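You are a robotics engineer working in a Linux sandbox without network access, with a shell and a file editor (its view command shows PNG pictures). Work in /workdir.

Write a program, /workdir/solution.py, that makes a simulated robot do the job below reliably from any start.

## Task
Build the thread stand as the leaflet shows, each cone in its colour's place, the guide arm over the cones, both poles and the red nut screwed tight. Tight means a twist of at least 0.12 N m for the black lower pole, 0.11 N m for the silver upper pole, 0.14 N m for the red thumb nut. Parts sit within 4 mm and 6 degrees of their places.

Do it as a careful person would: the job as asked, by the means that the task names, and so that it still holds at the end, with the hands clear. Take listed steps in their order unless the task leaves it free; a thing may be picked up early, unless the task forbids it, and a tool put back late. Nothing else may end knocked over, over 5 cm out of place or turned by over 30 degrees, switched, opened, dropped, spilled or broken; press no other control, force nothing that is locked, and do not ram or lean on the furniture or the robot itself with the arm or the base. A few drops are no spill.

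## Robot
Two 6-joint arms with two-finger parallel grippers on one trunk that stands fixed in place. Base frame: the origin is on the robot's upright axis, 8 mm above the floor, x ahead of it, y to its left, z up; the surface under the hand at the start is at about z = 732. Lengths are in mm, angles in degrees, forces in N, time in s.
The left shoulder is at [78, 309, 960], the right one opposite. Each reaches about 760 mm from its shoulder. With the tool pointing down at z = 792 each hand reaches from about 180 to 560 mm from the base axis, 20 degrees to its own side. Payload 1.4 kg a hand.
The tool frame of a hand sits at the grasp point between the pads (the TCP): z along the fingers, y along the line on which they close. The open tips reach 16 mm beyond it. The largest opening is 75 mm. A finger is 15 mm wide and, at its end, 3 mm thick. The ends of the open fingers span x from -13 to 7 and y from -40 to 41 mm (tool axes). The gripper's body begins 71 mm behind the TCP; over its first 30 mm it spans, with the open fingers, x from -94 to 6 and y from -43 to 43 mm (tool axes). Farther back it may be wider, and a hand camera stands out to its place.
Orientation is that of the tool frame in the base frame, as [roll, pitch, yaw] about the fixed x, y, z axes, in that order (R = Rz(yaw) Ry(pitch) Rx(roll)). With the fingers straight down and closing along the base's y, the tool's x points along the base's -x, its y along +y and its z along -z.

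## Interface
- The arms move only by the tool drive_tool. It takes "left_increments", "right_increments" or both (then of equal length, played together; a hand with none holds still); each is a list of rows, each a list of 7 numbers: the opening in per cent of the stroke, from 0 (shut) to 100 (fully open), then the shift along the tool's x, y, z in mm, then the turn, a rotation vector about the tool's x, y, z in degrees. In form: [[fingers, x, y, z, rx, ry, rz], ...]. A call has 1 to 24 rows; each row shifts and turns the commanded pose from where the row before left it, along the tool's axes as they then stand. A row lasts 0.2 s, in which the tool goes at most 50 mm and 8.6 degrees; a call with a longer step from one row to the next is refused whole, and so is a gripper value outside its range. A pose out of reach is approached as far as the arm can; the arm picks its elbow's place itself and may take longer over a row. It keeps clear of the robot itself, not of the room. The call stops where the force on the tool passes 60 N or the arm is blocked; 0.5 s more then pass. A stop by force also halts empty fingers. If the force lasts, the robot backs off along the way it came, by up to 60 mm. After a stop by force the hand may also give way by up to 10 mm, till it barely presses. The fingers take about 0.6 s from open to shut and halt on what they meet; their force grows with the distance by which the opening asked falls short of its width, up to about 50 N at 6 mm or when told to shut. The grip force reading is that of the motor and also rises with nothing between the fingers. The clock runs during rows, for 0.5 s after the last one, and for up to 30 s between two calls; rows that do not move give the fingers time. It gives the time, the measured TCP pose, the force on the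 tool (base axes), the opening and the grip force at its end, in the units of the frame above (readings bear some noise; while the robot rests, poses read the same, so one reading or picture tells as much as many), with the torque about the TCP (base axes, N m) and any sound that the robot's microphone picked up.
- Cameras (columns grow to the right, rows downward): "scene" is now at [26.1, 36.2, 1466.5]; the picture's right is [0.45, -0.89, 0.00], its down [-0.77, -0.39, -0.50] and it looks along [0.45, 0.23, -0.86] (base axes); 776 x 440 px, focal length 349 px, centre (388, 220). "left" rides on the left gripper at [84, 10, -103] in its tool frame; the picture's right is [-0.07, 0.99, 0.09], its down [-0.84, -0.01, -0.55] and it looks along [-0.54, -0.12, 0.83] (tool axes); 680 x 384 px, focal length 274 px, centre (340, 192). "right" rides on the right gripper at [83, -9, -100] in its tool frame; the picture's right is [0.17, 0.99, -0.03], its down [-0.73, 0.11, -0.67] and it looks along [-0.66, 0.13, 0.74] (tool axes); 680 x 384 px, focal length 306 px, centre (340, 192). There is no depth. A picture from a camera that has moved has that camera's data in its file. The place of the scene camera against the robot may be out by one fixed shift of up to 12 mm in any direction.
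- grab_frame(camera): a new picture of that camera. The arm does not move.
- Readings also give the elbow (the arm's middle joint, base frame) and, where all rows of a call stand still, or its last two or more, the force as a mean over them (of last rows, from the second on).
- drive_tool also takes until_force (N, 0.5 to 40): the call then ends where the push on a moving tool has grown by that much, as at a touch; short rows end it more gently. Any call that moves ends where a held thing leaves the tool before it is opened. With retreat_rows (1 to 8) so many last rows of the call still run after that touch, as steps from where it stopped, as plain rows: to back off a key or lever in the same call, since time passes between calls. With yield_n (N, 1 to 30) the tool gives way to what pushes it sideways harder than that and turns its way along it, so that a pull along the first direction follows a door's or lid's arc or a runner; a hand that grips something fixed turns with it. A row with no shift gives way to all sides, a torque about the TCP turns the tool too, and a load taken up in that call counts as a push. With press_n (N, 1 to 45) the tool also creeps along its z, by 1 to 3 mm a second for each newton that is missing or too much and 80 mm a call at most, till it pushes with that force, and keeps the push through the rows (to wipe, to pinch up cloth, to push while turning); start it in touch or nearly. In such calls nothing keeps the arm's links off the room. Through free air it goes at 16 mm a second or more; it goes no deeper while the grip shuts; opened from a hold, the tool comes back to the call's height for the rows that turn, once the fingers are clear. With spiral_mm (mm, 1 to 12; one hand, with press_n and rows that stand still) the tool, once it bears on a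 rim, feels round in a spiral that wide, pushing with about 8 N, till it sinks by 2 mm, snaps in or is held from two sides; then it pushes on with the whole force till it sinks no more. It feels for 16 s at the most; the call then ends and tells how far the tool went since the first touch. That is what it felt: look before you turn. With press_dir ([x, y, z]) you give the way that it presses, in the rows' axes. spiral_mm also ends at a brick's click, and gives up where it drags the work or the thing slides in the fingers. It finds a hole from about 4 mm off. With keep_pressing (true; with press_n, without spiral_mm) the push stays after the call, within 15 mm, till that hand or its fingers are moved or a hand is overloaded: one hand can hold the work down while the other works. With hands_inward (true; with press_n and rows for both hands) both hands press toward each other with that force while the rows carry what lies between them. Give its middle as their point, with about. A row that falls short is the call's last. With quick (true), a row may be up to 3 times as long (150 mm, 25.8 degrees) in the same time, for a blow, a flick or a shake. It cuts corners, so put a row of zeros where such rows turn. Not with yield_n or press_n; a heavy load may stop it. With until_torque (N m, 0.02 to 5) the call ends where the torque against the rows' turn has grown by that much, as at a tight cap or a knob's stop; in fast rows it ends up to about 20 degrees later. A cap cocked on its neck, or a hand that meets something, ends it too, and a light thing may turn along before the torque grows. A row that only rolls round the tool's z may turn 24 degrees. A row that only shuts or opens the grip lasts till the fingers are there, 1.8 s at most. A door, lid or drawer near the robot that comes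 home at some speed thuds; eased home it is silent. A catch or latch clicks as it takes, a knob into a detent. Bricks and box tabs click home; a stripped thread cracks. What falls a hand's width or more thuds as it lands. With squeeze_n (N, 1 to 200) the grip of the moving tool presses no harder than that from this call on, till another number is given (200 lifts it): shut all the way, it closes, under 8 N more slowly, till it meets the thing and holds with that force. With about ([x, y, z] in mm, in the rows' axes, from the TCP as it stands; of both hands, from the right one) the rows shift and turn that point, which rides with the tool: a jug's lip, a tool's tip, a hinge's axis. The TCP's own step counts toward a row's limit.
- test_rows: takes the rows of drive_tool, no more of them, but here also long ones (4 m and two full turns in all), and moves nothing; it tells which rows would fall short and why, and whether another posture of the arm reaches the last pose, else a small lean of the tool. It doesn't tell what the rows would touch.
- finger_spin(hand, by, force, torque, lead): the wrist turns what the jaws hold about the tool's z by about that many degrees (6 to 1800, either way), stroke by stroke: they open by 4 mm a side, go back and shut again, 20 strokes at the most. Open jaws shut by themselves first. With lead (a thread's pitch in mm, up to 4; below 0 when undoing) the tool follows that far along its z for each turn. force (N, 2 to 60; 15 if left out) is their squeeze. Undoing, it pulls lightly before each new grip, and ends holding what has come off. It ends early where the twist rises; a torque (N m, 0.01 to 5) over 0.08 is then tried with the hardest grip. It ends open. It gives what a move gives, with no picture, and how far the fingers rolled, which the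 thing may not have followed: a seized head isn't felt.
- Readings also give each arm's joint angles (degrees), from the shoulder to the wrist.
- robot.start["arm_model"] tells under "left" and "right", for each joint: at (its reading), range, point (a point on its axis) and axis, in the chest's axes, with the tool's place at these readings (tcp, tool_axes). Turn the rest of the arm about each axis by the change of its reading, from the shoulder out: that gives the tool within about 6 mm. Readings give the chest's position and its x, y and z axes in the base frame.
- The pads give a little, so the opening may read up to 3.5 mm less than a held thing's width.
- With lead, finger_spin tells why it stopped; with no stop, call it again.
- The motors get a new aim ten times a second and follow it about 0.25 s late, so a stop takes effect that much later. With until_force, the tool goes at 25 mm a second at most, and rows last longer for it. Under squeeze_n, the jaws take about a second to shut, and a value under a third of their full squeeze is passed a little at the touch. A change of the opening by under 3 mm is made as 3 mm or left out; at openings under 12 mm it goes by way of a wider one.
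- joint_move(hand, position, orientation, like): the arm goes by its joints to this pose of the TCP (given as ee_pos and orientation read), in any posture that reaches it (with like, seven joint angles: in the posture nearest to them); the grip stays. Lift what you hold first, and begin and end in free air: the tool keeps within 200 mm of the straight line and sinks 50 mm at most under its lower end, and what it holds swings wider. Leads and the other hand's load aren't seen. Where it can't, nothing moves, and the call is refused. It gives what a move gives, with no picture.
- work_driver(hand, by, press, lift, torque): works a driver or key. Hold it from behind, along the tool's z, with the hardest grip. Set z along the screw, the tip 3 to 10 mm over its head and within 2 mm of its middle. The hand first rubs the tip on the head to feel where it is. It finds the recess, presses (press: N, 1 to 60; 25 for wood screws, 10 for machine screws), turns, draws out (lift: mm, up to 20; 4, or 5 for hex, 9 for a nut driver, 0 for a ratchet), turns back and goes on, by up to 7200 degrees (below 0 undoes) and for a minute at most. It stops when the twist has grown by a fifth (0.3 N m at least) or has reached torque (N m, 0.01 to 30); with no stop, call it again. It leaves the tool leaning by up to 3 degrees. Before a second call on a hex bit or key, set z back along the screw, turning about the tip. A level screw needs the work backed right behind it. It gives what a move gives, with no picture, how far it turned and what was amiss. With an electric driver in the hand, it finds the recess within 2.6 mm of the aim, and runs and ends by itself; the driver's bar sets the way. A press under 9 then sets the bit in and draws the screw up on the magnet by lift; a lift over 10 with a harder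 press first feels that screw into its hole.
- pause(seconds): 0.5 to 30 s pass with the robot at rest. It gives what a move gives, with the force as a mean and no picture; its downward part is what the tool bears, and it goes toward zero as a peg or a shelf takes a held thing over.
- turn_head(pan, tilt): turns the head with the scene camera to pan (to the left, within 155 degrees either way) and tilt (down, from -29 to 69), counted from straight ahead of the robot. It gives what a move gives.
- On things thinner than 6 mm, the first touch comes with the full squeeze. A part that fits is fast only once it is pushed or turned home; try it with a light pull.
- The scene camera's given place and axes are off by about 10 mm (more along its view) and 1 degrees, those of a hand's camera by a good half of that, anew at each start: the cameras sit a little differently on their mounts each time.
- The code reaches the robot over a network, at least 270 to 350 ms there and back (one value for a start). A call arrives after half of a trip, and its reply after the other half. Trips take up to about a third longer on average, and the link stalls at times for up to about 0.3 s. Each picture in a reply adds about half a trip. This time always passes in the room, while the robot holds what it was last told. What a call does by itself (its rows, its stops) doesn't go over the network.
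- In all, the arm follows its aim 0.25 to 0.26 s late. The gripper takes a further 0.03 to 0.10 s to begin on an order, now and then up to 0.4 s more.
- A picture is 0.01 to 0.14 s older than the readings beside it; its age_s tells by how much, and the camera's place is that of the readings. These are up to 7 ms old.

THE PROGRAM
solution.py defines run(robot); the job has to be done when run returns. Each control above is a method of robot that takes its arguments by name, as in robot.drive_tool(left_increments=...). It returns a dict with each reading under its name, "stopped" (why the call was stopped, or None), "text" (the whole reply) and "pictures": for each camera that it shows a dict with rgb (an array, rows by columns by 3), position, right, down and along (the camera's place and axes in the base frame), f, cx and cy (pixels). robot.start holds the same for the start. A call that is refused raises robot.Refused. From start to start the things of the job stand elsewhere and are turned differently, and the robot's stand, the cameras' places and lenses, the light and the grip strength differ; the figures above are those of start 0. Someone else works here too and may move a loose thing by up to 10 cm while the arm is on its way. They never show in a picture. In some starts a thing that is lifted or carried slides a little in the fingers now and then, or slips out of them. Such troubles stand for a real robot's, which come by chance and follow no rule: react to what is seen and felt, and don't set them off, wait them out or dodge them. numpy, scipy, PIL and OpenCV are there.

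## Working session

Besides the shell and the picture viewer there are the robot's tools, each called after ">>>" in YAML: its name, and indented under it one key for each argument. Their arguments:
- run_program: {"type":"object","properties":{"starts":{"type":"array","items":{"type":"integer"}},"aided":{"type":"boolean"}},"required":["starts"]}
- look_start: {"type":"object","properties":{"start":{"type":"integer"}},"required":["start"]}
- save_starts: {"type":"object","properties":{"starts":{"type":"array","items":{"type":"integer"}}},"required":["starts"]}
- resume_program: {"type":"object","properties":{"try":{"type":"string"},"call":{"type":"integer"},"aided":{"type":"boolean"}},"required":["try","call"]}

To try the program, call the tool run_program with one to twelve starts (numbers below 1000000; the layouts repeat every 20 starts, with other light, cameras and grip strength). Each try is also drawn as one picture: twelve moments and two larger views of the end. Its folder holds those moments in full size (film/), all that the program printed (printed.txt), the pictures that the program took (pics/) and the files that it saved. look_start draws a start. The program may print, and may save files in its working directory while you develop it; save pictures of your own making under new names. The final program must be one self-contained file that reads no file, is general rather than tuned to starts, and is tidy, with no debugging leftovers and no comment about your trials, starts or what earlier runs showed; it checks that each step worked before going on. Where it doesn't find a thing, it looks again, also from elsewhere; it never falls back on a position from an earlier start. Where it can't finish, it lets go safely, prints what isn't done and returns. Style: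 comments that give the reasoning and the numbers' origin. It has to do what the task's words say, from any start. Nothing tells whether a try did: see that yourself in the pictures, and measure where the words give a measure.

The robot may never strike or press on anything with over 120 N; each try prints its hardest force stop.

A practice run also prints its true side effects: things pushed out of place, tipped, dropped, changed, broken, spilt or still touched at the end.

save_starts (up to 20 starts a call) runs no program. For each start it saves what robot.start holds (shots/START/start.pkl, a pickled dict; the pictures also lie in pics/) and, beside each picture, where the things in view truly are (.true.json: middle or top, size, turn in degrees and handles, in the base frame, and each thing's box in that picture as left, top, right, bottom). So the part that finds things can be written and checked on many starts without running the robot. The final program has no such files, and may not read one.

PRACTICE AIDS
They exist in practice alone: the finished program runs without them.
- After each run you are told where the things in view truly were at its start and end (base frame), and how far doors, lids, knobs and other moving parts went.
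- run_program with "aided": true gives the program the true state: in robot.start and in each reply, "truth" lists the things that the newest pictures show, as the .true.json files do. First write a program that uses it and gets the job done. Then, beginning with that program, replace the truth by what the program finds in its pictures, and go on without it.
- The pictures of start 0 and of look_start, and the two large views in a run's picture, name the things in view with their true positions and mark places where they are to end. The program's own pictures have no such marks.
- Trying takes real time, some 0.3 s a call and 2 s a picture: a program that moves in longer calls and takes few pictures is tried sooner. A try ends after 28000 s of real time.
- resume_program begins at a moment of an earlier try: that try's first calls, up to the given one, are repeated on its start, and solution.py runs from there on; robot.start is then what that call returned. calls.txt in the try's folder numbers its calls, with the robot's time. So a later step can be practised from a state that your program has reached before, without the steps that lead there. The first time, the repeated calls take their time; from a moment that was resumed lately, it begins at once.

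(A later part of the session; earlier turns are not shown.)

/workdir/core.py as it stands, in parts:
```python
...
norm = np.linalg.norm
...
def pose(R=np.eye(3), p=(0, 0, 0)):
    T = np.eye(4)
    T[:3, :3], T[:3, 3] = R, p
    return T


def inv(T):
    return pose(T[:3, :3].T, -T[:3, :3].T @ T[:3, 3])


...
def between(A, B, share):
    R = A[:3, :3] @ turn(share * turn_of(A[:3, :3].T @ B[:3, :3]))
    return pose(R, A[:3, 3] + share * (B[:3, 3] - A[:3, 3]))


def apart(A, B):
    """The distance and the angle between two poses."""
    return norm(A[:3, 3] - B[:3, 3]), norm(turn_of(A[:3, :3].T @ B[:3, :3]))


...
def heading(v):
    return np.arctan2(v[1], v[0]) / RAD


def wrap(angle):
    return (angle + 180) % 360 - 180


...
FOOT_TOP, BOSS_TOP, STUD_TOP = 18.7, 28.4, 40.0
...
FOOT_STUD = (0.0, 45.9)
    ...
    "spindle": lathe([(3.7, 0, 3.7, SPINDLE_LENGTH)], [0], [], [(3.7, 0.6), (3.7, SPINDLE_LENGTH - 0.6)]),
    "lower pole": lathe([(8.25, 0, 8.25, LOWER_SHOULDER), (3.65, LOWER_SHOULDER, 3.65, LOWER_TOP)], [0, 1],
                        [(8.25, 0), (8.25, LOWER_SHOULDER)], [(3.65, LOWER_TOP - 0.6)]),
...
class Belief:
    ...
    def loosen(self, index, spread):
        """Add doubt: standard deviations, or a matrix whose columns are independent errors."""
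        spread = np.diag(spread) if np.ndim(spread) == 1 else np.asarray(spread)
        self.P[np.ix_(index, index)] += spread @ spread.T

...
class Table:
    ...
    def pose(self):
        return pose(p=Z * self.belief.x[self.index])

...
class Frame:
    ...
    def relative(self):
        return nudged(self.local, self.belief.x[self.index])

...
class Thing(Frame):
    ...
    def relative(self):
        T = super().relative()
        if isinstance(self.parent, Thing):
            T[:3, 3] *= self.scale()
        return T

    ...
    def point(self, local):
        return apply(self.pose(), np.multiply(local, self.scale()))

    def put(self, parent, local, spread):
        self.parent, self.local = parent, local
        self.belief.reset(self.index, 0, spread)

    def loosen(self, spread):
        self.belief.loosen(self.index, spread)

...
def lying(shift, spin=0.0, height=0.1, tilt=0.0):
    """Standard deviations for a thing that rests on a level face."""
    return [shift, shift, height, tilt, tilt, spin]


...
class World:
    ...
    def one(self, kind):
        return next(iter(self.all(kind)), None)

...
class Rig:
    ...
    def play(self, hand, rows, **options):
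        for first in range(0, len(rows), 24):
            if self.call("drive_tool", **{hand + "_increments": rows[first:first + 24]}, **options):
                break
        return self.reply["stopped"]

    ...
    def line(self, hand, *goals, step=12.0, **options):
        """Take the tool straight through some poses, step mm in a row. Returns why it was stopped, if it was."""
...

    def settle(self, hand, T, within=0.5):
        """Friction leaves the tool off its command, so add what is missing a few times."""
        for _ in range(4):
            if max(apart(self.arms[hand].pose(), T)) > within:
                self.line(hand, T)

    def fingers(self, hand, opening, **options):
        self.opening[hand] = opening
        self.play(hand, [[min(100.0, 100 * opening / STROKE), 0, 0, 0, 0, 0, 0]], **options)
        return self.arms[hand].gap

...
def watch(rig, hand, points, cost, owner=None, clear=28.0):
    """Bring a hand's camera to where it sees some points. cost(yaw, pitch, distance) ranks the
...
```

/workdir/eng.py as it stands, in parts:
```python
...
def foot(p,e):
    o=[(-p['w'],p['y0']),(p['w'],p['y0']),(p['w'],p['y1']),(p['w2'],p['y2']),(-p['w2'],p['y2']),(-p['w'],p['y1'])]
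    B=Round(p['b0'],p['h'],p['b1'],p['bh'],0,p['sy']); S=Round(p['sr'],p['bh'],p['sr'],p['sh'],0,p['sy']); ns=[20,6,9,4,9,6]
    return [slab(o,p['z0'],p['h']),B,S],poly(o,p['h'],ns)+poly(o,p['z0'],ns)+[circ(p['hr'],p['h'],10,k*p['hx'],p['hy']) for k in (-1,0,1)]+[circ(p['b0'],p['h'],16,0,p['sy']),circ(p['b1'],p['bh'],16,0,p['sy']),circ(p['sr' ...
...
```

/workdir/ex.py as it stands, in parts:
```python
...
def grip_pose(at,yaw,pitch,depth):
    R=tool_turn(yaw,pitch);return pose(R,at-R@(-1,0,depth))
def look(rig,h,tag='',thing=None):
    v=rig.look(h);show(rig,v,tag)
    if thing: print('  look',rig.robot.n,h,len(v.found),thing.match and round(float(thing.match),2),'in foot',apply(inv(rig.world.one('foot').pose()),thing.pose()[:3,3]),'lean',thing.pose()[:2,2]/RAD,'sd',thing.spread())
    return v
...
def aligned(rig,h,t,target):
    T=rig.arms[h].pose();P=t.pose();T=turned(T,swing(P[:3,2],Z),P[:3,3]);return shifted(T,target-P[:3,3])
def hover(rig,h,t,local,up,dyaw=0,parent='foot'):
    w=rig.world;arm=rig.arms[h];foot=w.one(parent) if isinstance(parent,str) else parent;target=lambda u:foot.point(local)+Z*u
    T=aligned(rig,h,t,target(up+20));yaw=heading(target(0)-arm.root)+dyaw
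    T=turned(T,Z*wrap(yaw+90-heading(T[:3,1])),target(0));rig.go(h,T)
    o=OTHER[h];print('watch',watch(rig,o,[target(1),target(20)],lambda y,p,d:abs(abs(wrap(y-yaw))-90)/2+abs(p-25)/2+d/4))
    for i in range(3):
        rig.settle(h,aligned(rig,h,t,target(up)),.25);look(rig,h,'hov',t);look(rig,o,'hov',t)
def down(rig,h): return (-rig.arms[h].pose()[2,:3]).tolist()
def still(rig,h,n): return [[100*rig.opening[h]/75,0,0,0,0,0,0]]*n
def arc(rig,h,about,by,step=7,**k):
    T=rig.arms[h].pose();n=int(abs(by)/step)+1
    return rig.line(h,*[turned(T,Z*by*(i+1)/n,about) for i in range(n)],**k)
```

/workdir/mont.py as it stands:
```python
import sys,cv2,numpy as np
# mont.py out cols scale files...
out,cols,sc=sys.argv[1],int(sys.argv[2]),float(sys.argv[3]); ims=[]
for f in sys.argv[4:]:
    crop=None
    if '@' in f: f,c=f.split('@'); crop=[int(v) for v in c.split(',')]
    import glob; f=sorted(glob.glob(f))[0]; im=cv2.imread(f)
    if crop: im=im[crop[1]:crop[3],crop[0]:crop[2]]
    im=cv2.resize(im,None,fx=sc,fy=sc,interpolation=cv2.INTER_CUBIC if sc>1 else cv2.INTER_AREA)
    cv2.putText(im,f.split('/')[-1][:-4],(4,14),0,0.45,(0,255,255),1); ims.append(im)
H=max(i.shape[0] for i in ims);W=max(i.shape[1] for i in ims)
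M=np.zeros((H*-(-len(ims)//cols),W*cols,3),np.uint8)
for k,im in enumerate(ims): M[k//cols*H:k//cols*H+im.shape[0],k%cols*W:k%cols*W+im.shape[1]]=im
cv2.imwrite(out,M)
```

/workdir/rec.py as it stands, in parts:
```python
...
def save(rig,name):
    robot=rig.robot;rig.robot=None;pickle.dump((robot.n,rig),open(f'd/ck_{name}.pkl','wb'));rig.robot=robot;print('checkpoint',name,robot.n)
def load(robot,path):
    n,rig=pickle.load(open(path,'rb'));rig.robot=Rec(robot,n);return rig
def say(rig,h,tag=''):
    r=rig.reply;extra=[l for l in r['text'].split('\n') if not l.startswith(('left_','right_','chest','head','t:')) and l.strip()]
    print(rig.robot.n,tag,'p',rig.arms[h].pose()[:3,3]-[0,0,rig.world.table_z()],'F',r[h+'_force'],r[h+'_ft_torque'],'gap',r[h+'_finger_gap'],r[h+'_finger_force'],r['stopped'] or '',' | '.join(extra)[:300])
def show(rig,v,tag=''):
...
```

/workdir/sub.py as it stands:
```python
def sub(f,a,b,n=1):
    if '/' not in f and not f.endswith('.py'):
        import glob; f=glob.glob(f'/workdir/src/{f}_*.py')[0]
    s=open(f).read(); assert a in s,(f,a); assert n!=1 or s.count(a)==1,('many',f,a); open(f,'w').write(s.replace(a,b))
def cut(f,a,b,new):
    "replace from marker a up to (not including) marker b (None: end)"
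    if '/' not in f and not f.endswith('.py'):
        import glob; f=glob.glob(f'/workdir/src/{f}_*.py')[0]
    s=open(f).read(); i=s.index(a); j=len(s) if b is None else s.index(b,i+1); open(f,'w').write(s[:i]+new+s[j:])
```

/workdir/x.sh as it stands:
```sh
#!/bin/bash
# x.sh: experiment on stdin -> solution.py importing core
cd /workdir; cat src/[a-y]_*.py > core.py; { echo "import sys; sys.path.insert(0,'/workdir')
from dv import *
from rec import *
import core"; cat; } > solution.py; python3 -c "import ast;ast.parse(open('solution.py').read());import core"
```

```bash
cd /workdir && sed -i 's/\[target(1),target(20)\]/[target(1)]/; s/for i in range(3):\n        rig.settle/XX/' ex.py && python3 - <<'E'
from sub import *
sub('rec.py',"('left_','right_','chest','head','t:')","('left','right','chest','head','t:')")
cut('f','    def settle(','    def fingers(','''    def settle(self, hand, T, within=0.7):
        """Friction leaves the tool about a millimetre off its command, and a joint that breaks
        free overshoots, so add a part of what is missing until it is close. Height matters less."""
        for _ in range(8):
            now = self.arms[hand].pose()
            if norm((T[:3, 3] - now[:3, 3]) * (1, 1, 0.5)) < within and apart(now, T)[1] < 1:
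                break
            self.line(hand, between(now, T, 0.7))

''')
E
./x.sh <<'E'
from ex import *
def run(robot):
    rig=load(robot,'/workdir/runs/008_start0/d/ck_hover.pkl');w=rig.world;h='left';t=w.one('lower pole');arm=rig.arms[h];foot=w.one('foot')
    target=lambda u:foot.point((*FOOT_STUD,STUD_TOP))+Z*u
    print(watch(rig,'right',[target(1)],lambda y,p,d:abs(abs(wrap(y+12))-90)/2+abs(p-25)/2+d/4))
    look(rig,'right','w',t);rig.settle(h,aligned(rig,h,t,target(2)));look(rig,'right','w',t)
    rig.play(h,still(rig,h,10),press_n=8,press_dir=down(rig,h));say(rig,h,'press');look(rig,'right','p',t)
    save(rig,'pressed')
    ax=target(0)
    arc(rig,h,ax,-40);say(rig,h,'turn');look(rig,'right','t',t)
    for i in range(6):
        t.put(foot,inv(foot.pose())@t.pose(),[.5,.5,2,1,1,0])
        rig.fingers(h,28);say(rig,h,'open');look(rig,'right','o',t)
        arc(rig,h,ax,80);rig.settle(h,grip_pose(t.point([0,0,100]),heading(arm.pose()[:3,1])-90,45,5));rig.fingers(h,0);say(rig,h,'shut')
        arc(rig,h,ax,-80,press_n=5,press_dir=down(rig,h),until_torque=.3);say(rig,h,'turn')
    save(rig,'end')
E
```

```text
(no output)
```

>>> resume_program:
  try: "008_start0"
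  call: 83
  aided: true

```text
start 0: the program ran to its end; ended at 240 s after 70 calls; force stops 0; side effects: stand lower is still touched; picture: runs/010_start0/film.png
truly, at the start (base frame, mm): steel spindle middle [493.0, -98.0, 792.0], turned -142.0 degrees; black cone dish middle [275.0, 515.0, 740.0], turned 13.0 degrees; white cone centre middle [302.0, 310.0, 746.0], turned 131.0 degrees; teal thread cone middle [412.0, 394.0, 784.0], turned -138.0 degrees; steel spindle middle [491.0, -145.0, 792.0], turned 8.0 degrees; black cone dish middle [434.0, 552.0, 740.0], turned -176.0 degrees; white cone centre middle [626.0, 305.0, 746.0], turned 83.0 degrees; orange thread cone middle [499.0, 386.0, 784.0], turned 168.0 degrees; steel spindle middle [489.0, -193.0, 792.0], turned -153.0 degrees; black cone dish middle [568.0, 515.0, 740.0], turned 115.0 degrees; white cone centre middle [572.0, 684.0, 746.0], turned 36.0 degrees; cream thread cone middle [337.0, 412.0, 784.0], turned -96.0 degrees; green guide arm middle [390.0, 30.0, 741.0], turned -104.0 degrees; pink thread eyelet middle [638.0, -120.0, 739.0], turned 45.0 degrees; pink thread eyelet middle [440.0, -313.0, 739.0], turned -61.0 degrees; pink thread eyelet middle [288.0, -6.0, 739.0], turned 115.0 degrees
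truly, at the end (base frame, mm): steel spindle middle [493.0, -98.0, 792.0], turned -142.0 degrees; black cone dish middle [275.0, 515.0, 740.0], turned 13.0 degrees; white cone centre middle [302.0, 310.0, 746.0], turned 131.0 degrees; teal thread cone middle [412.0, 394.0, 784.0], turned -138.0 degrees; steel spindle middle [491.0, -145.0, 792.0], turned 8.0 degrees; black cone dish middle [434.0, 552.0, 740.0], turned -176.0 degrees; white cone centre middle [626.0, 305.0, 746.0], turned 83.0 degrees; orange thread cone middle [499.0, 386.0, 784.0], turned 168.0 degrees; steel spindle middle [489.0, -193.0, 792.0], turned -153.0 degrees; black cone dish middle [568.0, 515.0, 740.0], turned 115.0 degrees; white cone centre middle [572.0, 684.0, 746.0], turned 36.0 degrees; cream thread cone middle [337.0, 412.0, 784.0], turned -96.0 degrees; green guide arm middle [390.0, 30.0, 741.0], turned -104.0 degrees; pink thread eyelet middle [638.0, -120.0, 739.0], turned 45.0 degrees; pink thread eyelet middle [288.0, -6.0, 739.0], turned 115.0 degrees; black lower pole middle [570.0, 200.0, 828.0], turned 41.0 degrees
.19  0.16] sd [0.24 0.21 0.32 0.71 0.09 0.7 ]
checkpoint pressed 97
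98 turn p [565.76 208.43 132.78] F [-7.5, 0.9, 4.2] [0.12, 0.22, 0.09] gap 16.3 49.9  
  look 99 right 11 0.88 in foot [ 1.64 45.38 30.11] lean [-0.03  0.85] sd [0.23 0.21 0.32 0.71 0.09 0.7 ]
100 open p [565.16 208.39 131.85] F [-6.0, -0.2, 1.0] [-0.05, 0.1, 0.01] gap 28.3 0.0  
  look 101 right 11 0.92 in foot [ 1.49 45.23 32.64] lean [-0.01  0.93] sd [0.42 0.29 0.24 0.26 0.43 0.  ]
111 shut p [565.36 203.44 136.54] F [-3.4, 1.5, 0.7] [0.07, -0.18, 0.01] gap 16.3 50.1  
112 turn p [566.13 205.82 134.52] F [-7.0, 0.3, 7.0] [0.23, 0.3, 0.05] gap 16.3 49.8  
113 open p [567.04 205.83 131.66] F [-5.9, 1.1, 0.3] [-0.01, 0.0, 0.0] gap 28.3 0.0  
  look 114 right 11 0.91 in foot [ 1.62 45.44 32.45] lean [0.01 0.61] sd [0.42 0.29 0.26 0.31 0.51 0.  ]
118 shut p [564.87 202.17 135.71] F [4.0, -1.6, 3.2] [-0.03, 0.22, -0.02] gap 16.3 50.0  
119 turn p [566.16 206.6  133.72] F [-6.8, 0.6, 5.7] [0.11, 0.19, 0.09] gap 16.3 50.0  
120 open p [566.06 206.99 130.94] F [-1.8, 0.4, 1.5] [0.02, 0.04, 0.0] gap 28.3 0.0  
  look 121 right 11 0.96 in foot [ 1.69 45.51 32.04] lean [0.04 0.61] sd [0.42 0.29 0.24 0.25 0.43 0.  ]
125 shut p [565.8  201.68 134.99] F [-1.8, 1.1, -0.9] [-0.03, 0.0, 0.0] gap 16.3 49.9  
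126 turn p [566.76 205.83 132.84] F [-1.0, 1.3, 7.6] [0.2, 0.29, 0.06] gap 16.3 49.6  
127 open p [564.86 205.82 128.93] F [-3.2, 1.4, 0.3] [-0.04, -0.04, 0.04] gap 28.3 0.1  
  look 128 right 11 0.93 in foot [ 1.58 45.63 31.78] lean [0.31 1.1 ] sd [0.42 0.3  0.28 0.27 0.45 0.  ]
134 shut p [566.02 203.03 135.21] F [5.2, -2.5, -0.3] [0.09, 0.05, 0.0] gap 16.3 49.6  
135 turn p [566.67 206.22 132.76] F [-8.3, 0.9, 5.8] [0.11, 0.21, 0.05] gap 16.3 49.4  
136 open p [566.36 206.71 129.8 ] F [-2.4, 0.0, 1.1] [-0.02, 0.03, 0.06] gap 28.3 0.0  
  look 137 right 11 0.93 in foot [ 1.55 45.68 31.65] lean [0.2  0.99] sd [0.42 0.29 0.25 0.24 0.4  0.  ]
144 shut p [565.4  202.36 134.24] F [-0.3, 0.2, 0.0] [-0.02, -0.07, 0.04] gap 16.3 49.8  
145 turn p [566.1  207.48 132.16] F [-1.9, 0.1, 6.2] [0.14, 0.41, 0.05] gap 16.3 50.5  
146 open p [565.49 206.6  128.51] F [-0.2, -0.5, 1.3] [-0.04, 0.01, -0.01] gap 28.3 0.0  
  look 147 right 11 0.94 in foot [ 1.57 45.69 31.37] lean [0.02 0.75] sd [0.42 0.29 0.25 0.25 0.42 0.  ]
152 shut p [565.52 201.87 133.03] F [5.8, -2.0, 0.3] [-0.01, 0.01, 0.02] gap 16.3 50.0  
153 turn p [566.5  205.73 130.65] F [-8.3, 0.4, 4.7] [-0.04, 0.03, 0.07] gap 16.3 50.1  
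checkpoint end 153
```

```bash
cd /workdir && head -8 runs/010_start0/printed.txt; python3 mont.py v/m.png 2 1 'runs/010_start0/d/o0147*png@400,50,1100,600' 'runs/008_start0/d/o0082*png@350,0,1050,550'
```

```text
True
  look 86 right 11 0.98 in foot [ 0.87 48.05 46.75] lean [-0.63  0.18] sd [0.24 0.21 0.33 0.71 0.12 0.7 ]
  look 95 right 11 0.97 in foot [-1.3  43.94 40.46] lean [ 0.27 -0.09] sd [0.24 0.21 0.32 0.71 0.1  0.7 ]
96 press p [564.06 204.73 133.02] F [-6.0, 1.4, 8.2] [-0.22, 0.13, -0.06] gap 16.3 49.5  
  look 97 right 11 0.94 in foot [ 0.7  46.27 29.99] lean [-0.19  0.16] sd [0.24 0.21 0.32 0.71 0.09 0.7 ]
checkpoint pressed 97
98 turn p [565.76 208.43 132.78] F [-7.5, 0.9, 4.2] [0.12, 0.22, 0.09] gap 16.3 49.9  
  look 99 right 11 0.88 in foot [ 1.64 45.38 30.11] lean [-0.03  0.85] sd [0.23 0.21 0.32 0.71 0.09 0.7 ]
```

View /workdir/v/m.png

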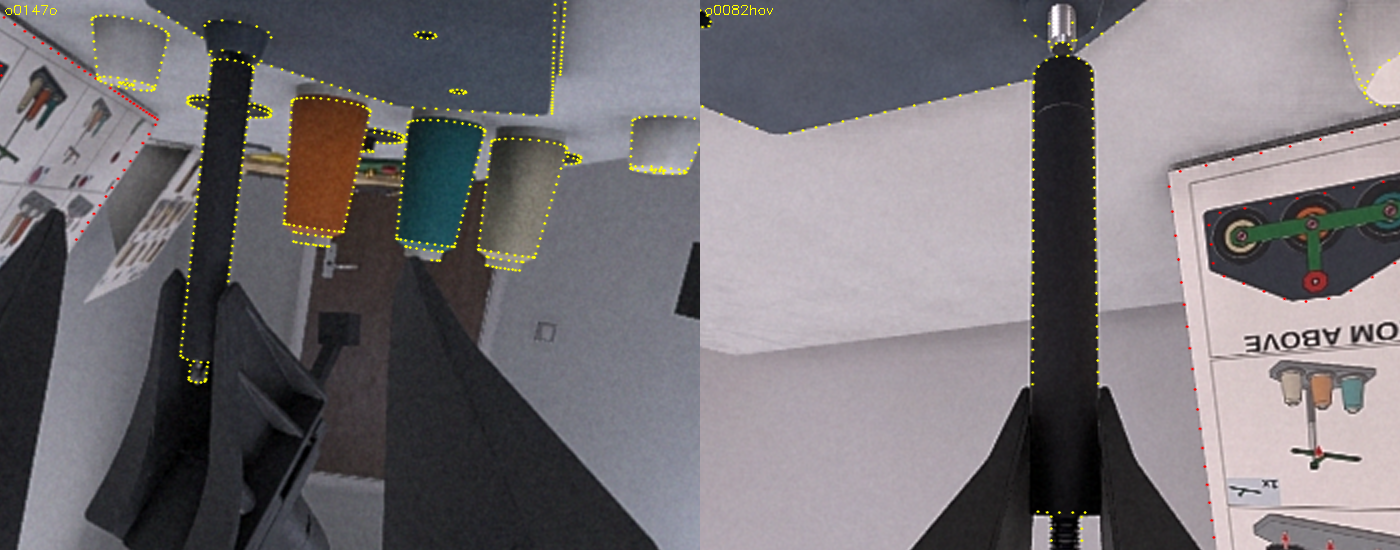

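```bash
cd /workdir && ./x.sh <<'E'
from ex import *
def run(robot):
    rig=load(robot,'/workdir/runs/010_start0/d/ck_end.pkl');w=rig.world;h='left';t=w.one('lower pole');arm=rig.arms[h];foot=w.one('foot')
    for i in range(13):
        ax=foot.point((*FOOT_STUD,130))
        t.put(foot,inv(foot.pose())@t.pose(),[.1,.1,1,.3,.3,0]);foot.loosen(lying(.5,1))
        rig.fingers(h,28);rig.look('right')
        arc(rig,h,ax,wrap(-12+40+90-heading(arm.pose()[:3,1])));rig.settle(h,grip_pose(ax,-12+40,45,5),1.2);rig.fingers(h,0);t0=rig.reply[h+'_ft_torque'][2]
        if i==6: save(rig,'mid')
        arc(rig,h,ax,-80,until_torque=.3,step=5);r=rig.reply
        print(rig.robot.n,'z %.2f'%t.relative()[2,3],'foot %.2f'%heading(foot.pose()[:3,1]),'yaw %.0f'%(heading(arm.pose()[:3,1])-90),t0,r[h+'_force'],r[h+'_ft_torque'],r['stopped'])
    print(r['text'][-300:])
    save(rig,'end')
E
```

```text
(no output)
```

>>> resume_program:
  try: "010_start0"
  call: 153
  aided: true

```text
start 0: the program ran to its end; ended at 376 s after 82 calls; force stops 0; side effects: stand lower is still touched; picture: runs/011_start0/film.png
truly, at the start (base frame, mm): steel spindle middle [493.0, -98.0, 792.0], turned -142.0 degrees; black cone dish middle [275.0, 515.0, 740.0], turned 13.0 degrees; white cone centre middle [302.0, 310.0, 746.0], turned 131.0 degrees; teal thread cone middle [412.0, 394.0, 784.0], turned -138.0 degrees; steel spindle middle [491.0, -145.0, 792.0], turned 8.0 degrees; black cone dish middle [434.0, 552.0, 740.0], turned -176.0 degrees; white cone centre middle [626.0, 305.0, 746.0], turned 83.0 degrees; orange thread cone middle [499.0, 386.0, 784.0], turned 168.0 degrees; steel spindle middle [489.0, -193.0, 792.0], turned -153.0 degrees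; black cone dish middle [568.0, 515.0, 740.0], turned 115.0 degrees; white cone centre middle [572.0, 684.0, 746.0], turned 36.0 degrees; cream thread cone middle [337.0, 412.0, 784.0], turned -96.0 degrees; green guide arm middle [390.0, 30.0, 741.0], turned -104.0 degrees; pink thread eyelet middle [638.0, -120.0, 739.0], turned 45.0 degrees; pink thread eyelet middle [440.0, -313.0, 739.0], turned -61.0 degrees; pink thread eyelet middle [288.0, -6.0, 739.0], turned 115.0 degrees
truly, at the end (base frame, mm): steel spindle middle [493.0, -98.0, 792.0], turned -142.0 degrees; black cone dish middle [275.0, 515.0, 740.0], turned 13.0 degrees; white cone centre middle [302.0, 310.0, 746.0], turned 131.0 degrees; teal thread cone middle [412.0, 394.0, 784.0], turned -138.0 degrees; steel spindle middle [491.0, -145.0, 792.0], turned 8.0 degrees; black cone dish middle [434.0, 552.0, 740.0], turned -176.0 degrees; white cone centre middle [626.0, 305.0, 746.0], turned 83.0 degrees; orange thread cone middle [499.0, 386.0, 784.0], turned 168.0 degrees; steel spindle middle [489.0, -193.0, 792.0], turned -153.0 degrees; black cone dish middle [568.0, 515.0, 740.0], turned 115.0 degrees; cream thread cone middle [337.0, 412.0, 784.0], turned -96.0 degrees; green guide arm middle [390.0, 30.0, 741.0], turned -104.0 degrees; pink thread eyelet middle [638.0, -120.0, 739.0], turned 45.0 degrees; pink thread eyelet middle [288.0, -6.0, 739.0], turned 115.0 degrees; black lower pole middle [569.0, 201.0, 826.0], turned -147.0 degrees; silver upper pole middle [541.0, -201.0, 817.0], turned -100.0 degrees
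162 z 30.67 foot 29.06 yaw -51 -0.04 [-5.1, -1.5, 0.7] [-0.24, -0.18, 0.07] None
169 z 30.86 foot 29.16 yaw -51 0.01 [-5.5, -0.9, 0.3] [-0.02, 0.02, 0.09] None
175 z 30.05 foot 29.17 yaw -52 -0.04 [-5.4, -0.4, 0.2] [-0.19, -0.03, 0.07] None
181 z 30.26 foot 29.24 yaw -52 -0.03 [-4.5, 0.3, 0.4] [-0.24, -0.24, 0.04] None
186 z 29.93 foot 29.27 yaw -51 0.01 [-4.3, -1.2, 0.1] [-0.03, 0.17, 0.08] None
192 z 29.94 foot 29.27 yaw -51 0.02 [-4.2, -0.5, -0.7] [-0.23, 0.05, 0.1] None
checkpoint mid 197
198 z 28.57 foot 29.47 yaw -47 -0.04 [4.8, 0.9, 1.9] [0.27, 0.4, -0.14] stopped in row 17 (left hand): the torque grew by the amount asked; the commanded pose is now the measured one
203 z 28.43 foot 29.42 yaw 23 0.07 [-4.0, 1.9, 0.5] [0.09, -0.36, -0.23] stopped in row 3 (left hand): the torque grew by the amount asked; the commanded pose is now the measured one
209 z 28.41 foot 29.44 yaw 18 0.05 [-3.3, 2.1, -2.1] [0.07, -0.2, -0.17] stopped in row 4 (left hand): the torque grew by the amount asked; the commanded pose is now the measured one
216 z 28.25 foot 29.47 yaw 24 0.01 [-5.5, 2.8, -2.3] [0.05, -0.35, -0.16] stopped in row 3 (left hand): the torque grew by the amount asked; the commanded pose is now the measured one
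222 z 28.24 foot 29.48 yaw 25 0.0 [-4.5, 2.4, -2.5] [0.08, -0.34, -0.22] stopped in row 3 (left hand): the torque grew by the amount asked; the commanded pose is now the measured one
228 z 28.36 foot 29.47 yaw 23 0.11 [-4.6, 3.0, 0.5] [0.08, -0.29, -0.17] stopped in row 3 (left hand): the torque grew by the amount asked; the commanded pose is now the measured one
235 z 28.22 foot 29.42 yaw 24 -0.13 [-5.1, 2.9, -2.1] [0.07, -0.35, -0.19] stopped in row 3 (left hand): the torque grew by the amount asked; the commanded pose is now the measured one
]
left joints allow a turn about the tool's z of: [90.0, -80.0]
chest position: [-0.1, 0.1, 959.9]
chest axes: [[1.0, 0.0, 0.0], [0.0, 1.0, 0.0], [0.0, 0.0, 1.0]]
head pan, tilt: [9.9, 56.9]
stopped in row 3 (left hand): the torque grew by the amount asked; the commanded pose is now the measured one
checkpoint end 235
```

```bash
cd /workdir && cat >> ex.py <<'E'
def true(rig,cam,*names):
    T=rig.robot.grab_frame(camera=cam).get('truth')
    T=T['things'] if isinstance(T,dict) else T
    return [(t['centre'],t['yaw'],t['tilt']) for n in names for t in T if n in t['name']]
E
./x.sh <<'E'
from ex import *
def run(robot):
    rig=load(robot,'/workdir/runs/011_start0/d/ck_mid.pkl');w=rig.world;h='left';t=w.one('lower pole');arm=rig.arms[h];foot=w.one('foot')
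    ax=foot.point((*FOOT_STUD,130))
    for by in [-20,-15,-10]+[-5]*12+[4]*6:
        arc(rig,h,ax,by,step=4);r=rig.reply
        print(rig.robot.n,'yaw %.0f'%(heading(arm.pose()[:3,1])-90),r[h+'_ft_torque'][2],[x[1] for x in true(rig,h,'lower','foot')],r['stopped'],r.get('sound',''),[k for k in r if 'sound' in k or 'hear' in k])
E
```

```text
(no output)
```

>>> resume_program:
  try: "011_start0"
  call: 197
  aided: true

```text
start 0: the program ran to its end; ended at 366 s after 42 calls; force stops 0; side effects: stand lower is still touched; picture: runs/012_start0/film.png
truly, at the start (base frame, mm): steel spindle middle [493.0, -98.0, 792.0], turned -142.0 degrees; black cone dish middle [275.0, 515.0, 740.0], turned 13.0 degrees; white cone centre middle [302.0, 310.0, 746.0], turned 131.0 degrees; teal thread cone middle [412.0, 394.0, 784.0], turned -138.0 degrees; steel spindle middle [491.0, -145.0, 792.0], turned 8.0 degrees; black cone dish middle [434.0, 552.0, 740.0], turned -176.0 degrees; white cone centre middle [626.0, 305.0, 746.0], turned 83.0 degrees; orange thread cone middle [499.0, 386.0, 784.0], turned 168.0 degrees; steel spindle middle [489.0, -193.0, 792.0], turned -153.0 degrees; black cone dish middle [568.0, 515.0, 740.0], turned 115.0 degrees; white cone centre middle [572.0, 684.0, 746.0], turned 36.0 degrees; cream thread cone middle [337.0, 412.0, 784.0], turned -96.0 degrees; green guide arm middle [390.0, 30.0, 741.0], turned -104.0 degrees; pink thread eyelet middle [638.0, -120.0, 739.0], turned 45.0 degrees; pink thread eyelet middle [440.0, -313.0, 739.0], turned -61.0 degrees; pink thread eyelet middle [288.0, -6.0, 739.0], turned 115.0 degrees
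truly, at the end (base frame, mm): steel spindle middle [493.0, -98.0, 792.0], turned -142.0 degrees; black cone dish middle [275.0, 515.0, 740.0], turned 13.0 degrees; white cone centre middle [302.0, 310.0, 746.0], turned 131.0 degrees; teal thread cone middle [412.0, 394.0, 784.0], turned -138.0 degrees; steel spindle middle [491.0, -145.0, 792.0], turned 8.0 degrees; black cone dish middle [434.0, 552.0, 740.0], turned -176.0 degrees; white cone centre middle [626.0, 305.0, 746.0], turned 83.0 degrees; orange thread cone middle [499.0, 386.0, 784.0], turned 168.0 degrees; steel spindle middle [489.0, -193.0, 792.0], turned -153.0 degrees; black cone dish middle [568.0, 515.0, 740.0], turned 115.0 degrees; cream thread cone middle [337.0, 412.0, 784.0], turned -96.0 degrees; green guide arm middle [390.0, 30.0, 741.0], turned -104.0 degrees; pink thread eyelet middle [638.0, -120.0, 739.0], turned 45.0 degrees; pink thread eyelet middle [288.0, -6.0, 739.0], turned 115.0 degrees; black lower pole middle [569.0, 201.0, 826.0], turned -129.0 degrees; silver upper pole middle [541.0, -201.0, 817.0], turned -100.0 degrees
198 yaw 9 0.06 [-97.0] None  []
200 yaw -6 0.06 [-111.0] None  []
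202 yaw -16 0.04 [-121.0] None  []
204 yaw -21 0.11 [-126.0] None  []
206 yaw -26 0.18 [-132.0] None  []
208 yaw -30 0.18 [-136.0] None  []
210 yaw -35 0.23 [-140.0] None  []
212 yaw -40 0.26 [-145.0] None  []
214 yaw -46 0.42 [-150.0] None  []
216 yaw -50 0.54 [-150.0] None  []
218 yaw -55 0.45 [-150.0] None  []
220 yaw -60 0.56 [-150.0] None  []
222 yaw -65 0.43 [-150.0] None  []
224 yaw -70 0.57 [-150.0] None  []
226 yaw -75 0.53 [-150.0] None  []
228 yaw -73 -0.2 [-148.0] None  []
230 yaw -69 -0.21 [-144.0] None  []
232 yaw -65 -0.14 [-140.0] None  []
234 yaw -61 -0.16 [-137.0] None  []
236 yaw -57 -0.18 [-133.0] None  []
238 yaw -54 -0.12 [-129.0] None  []
```

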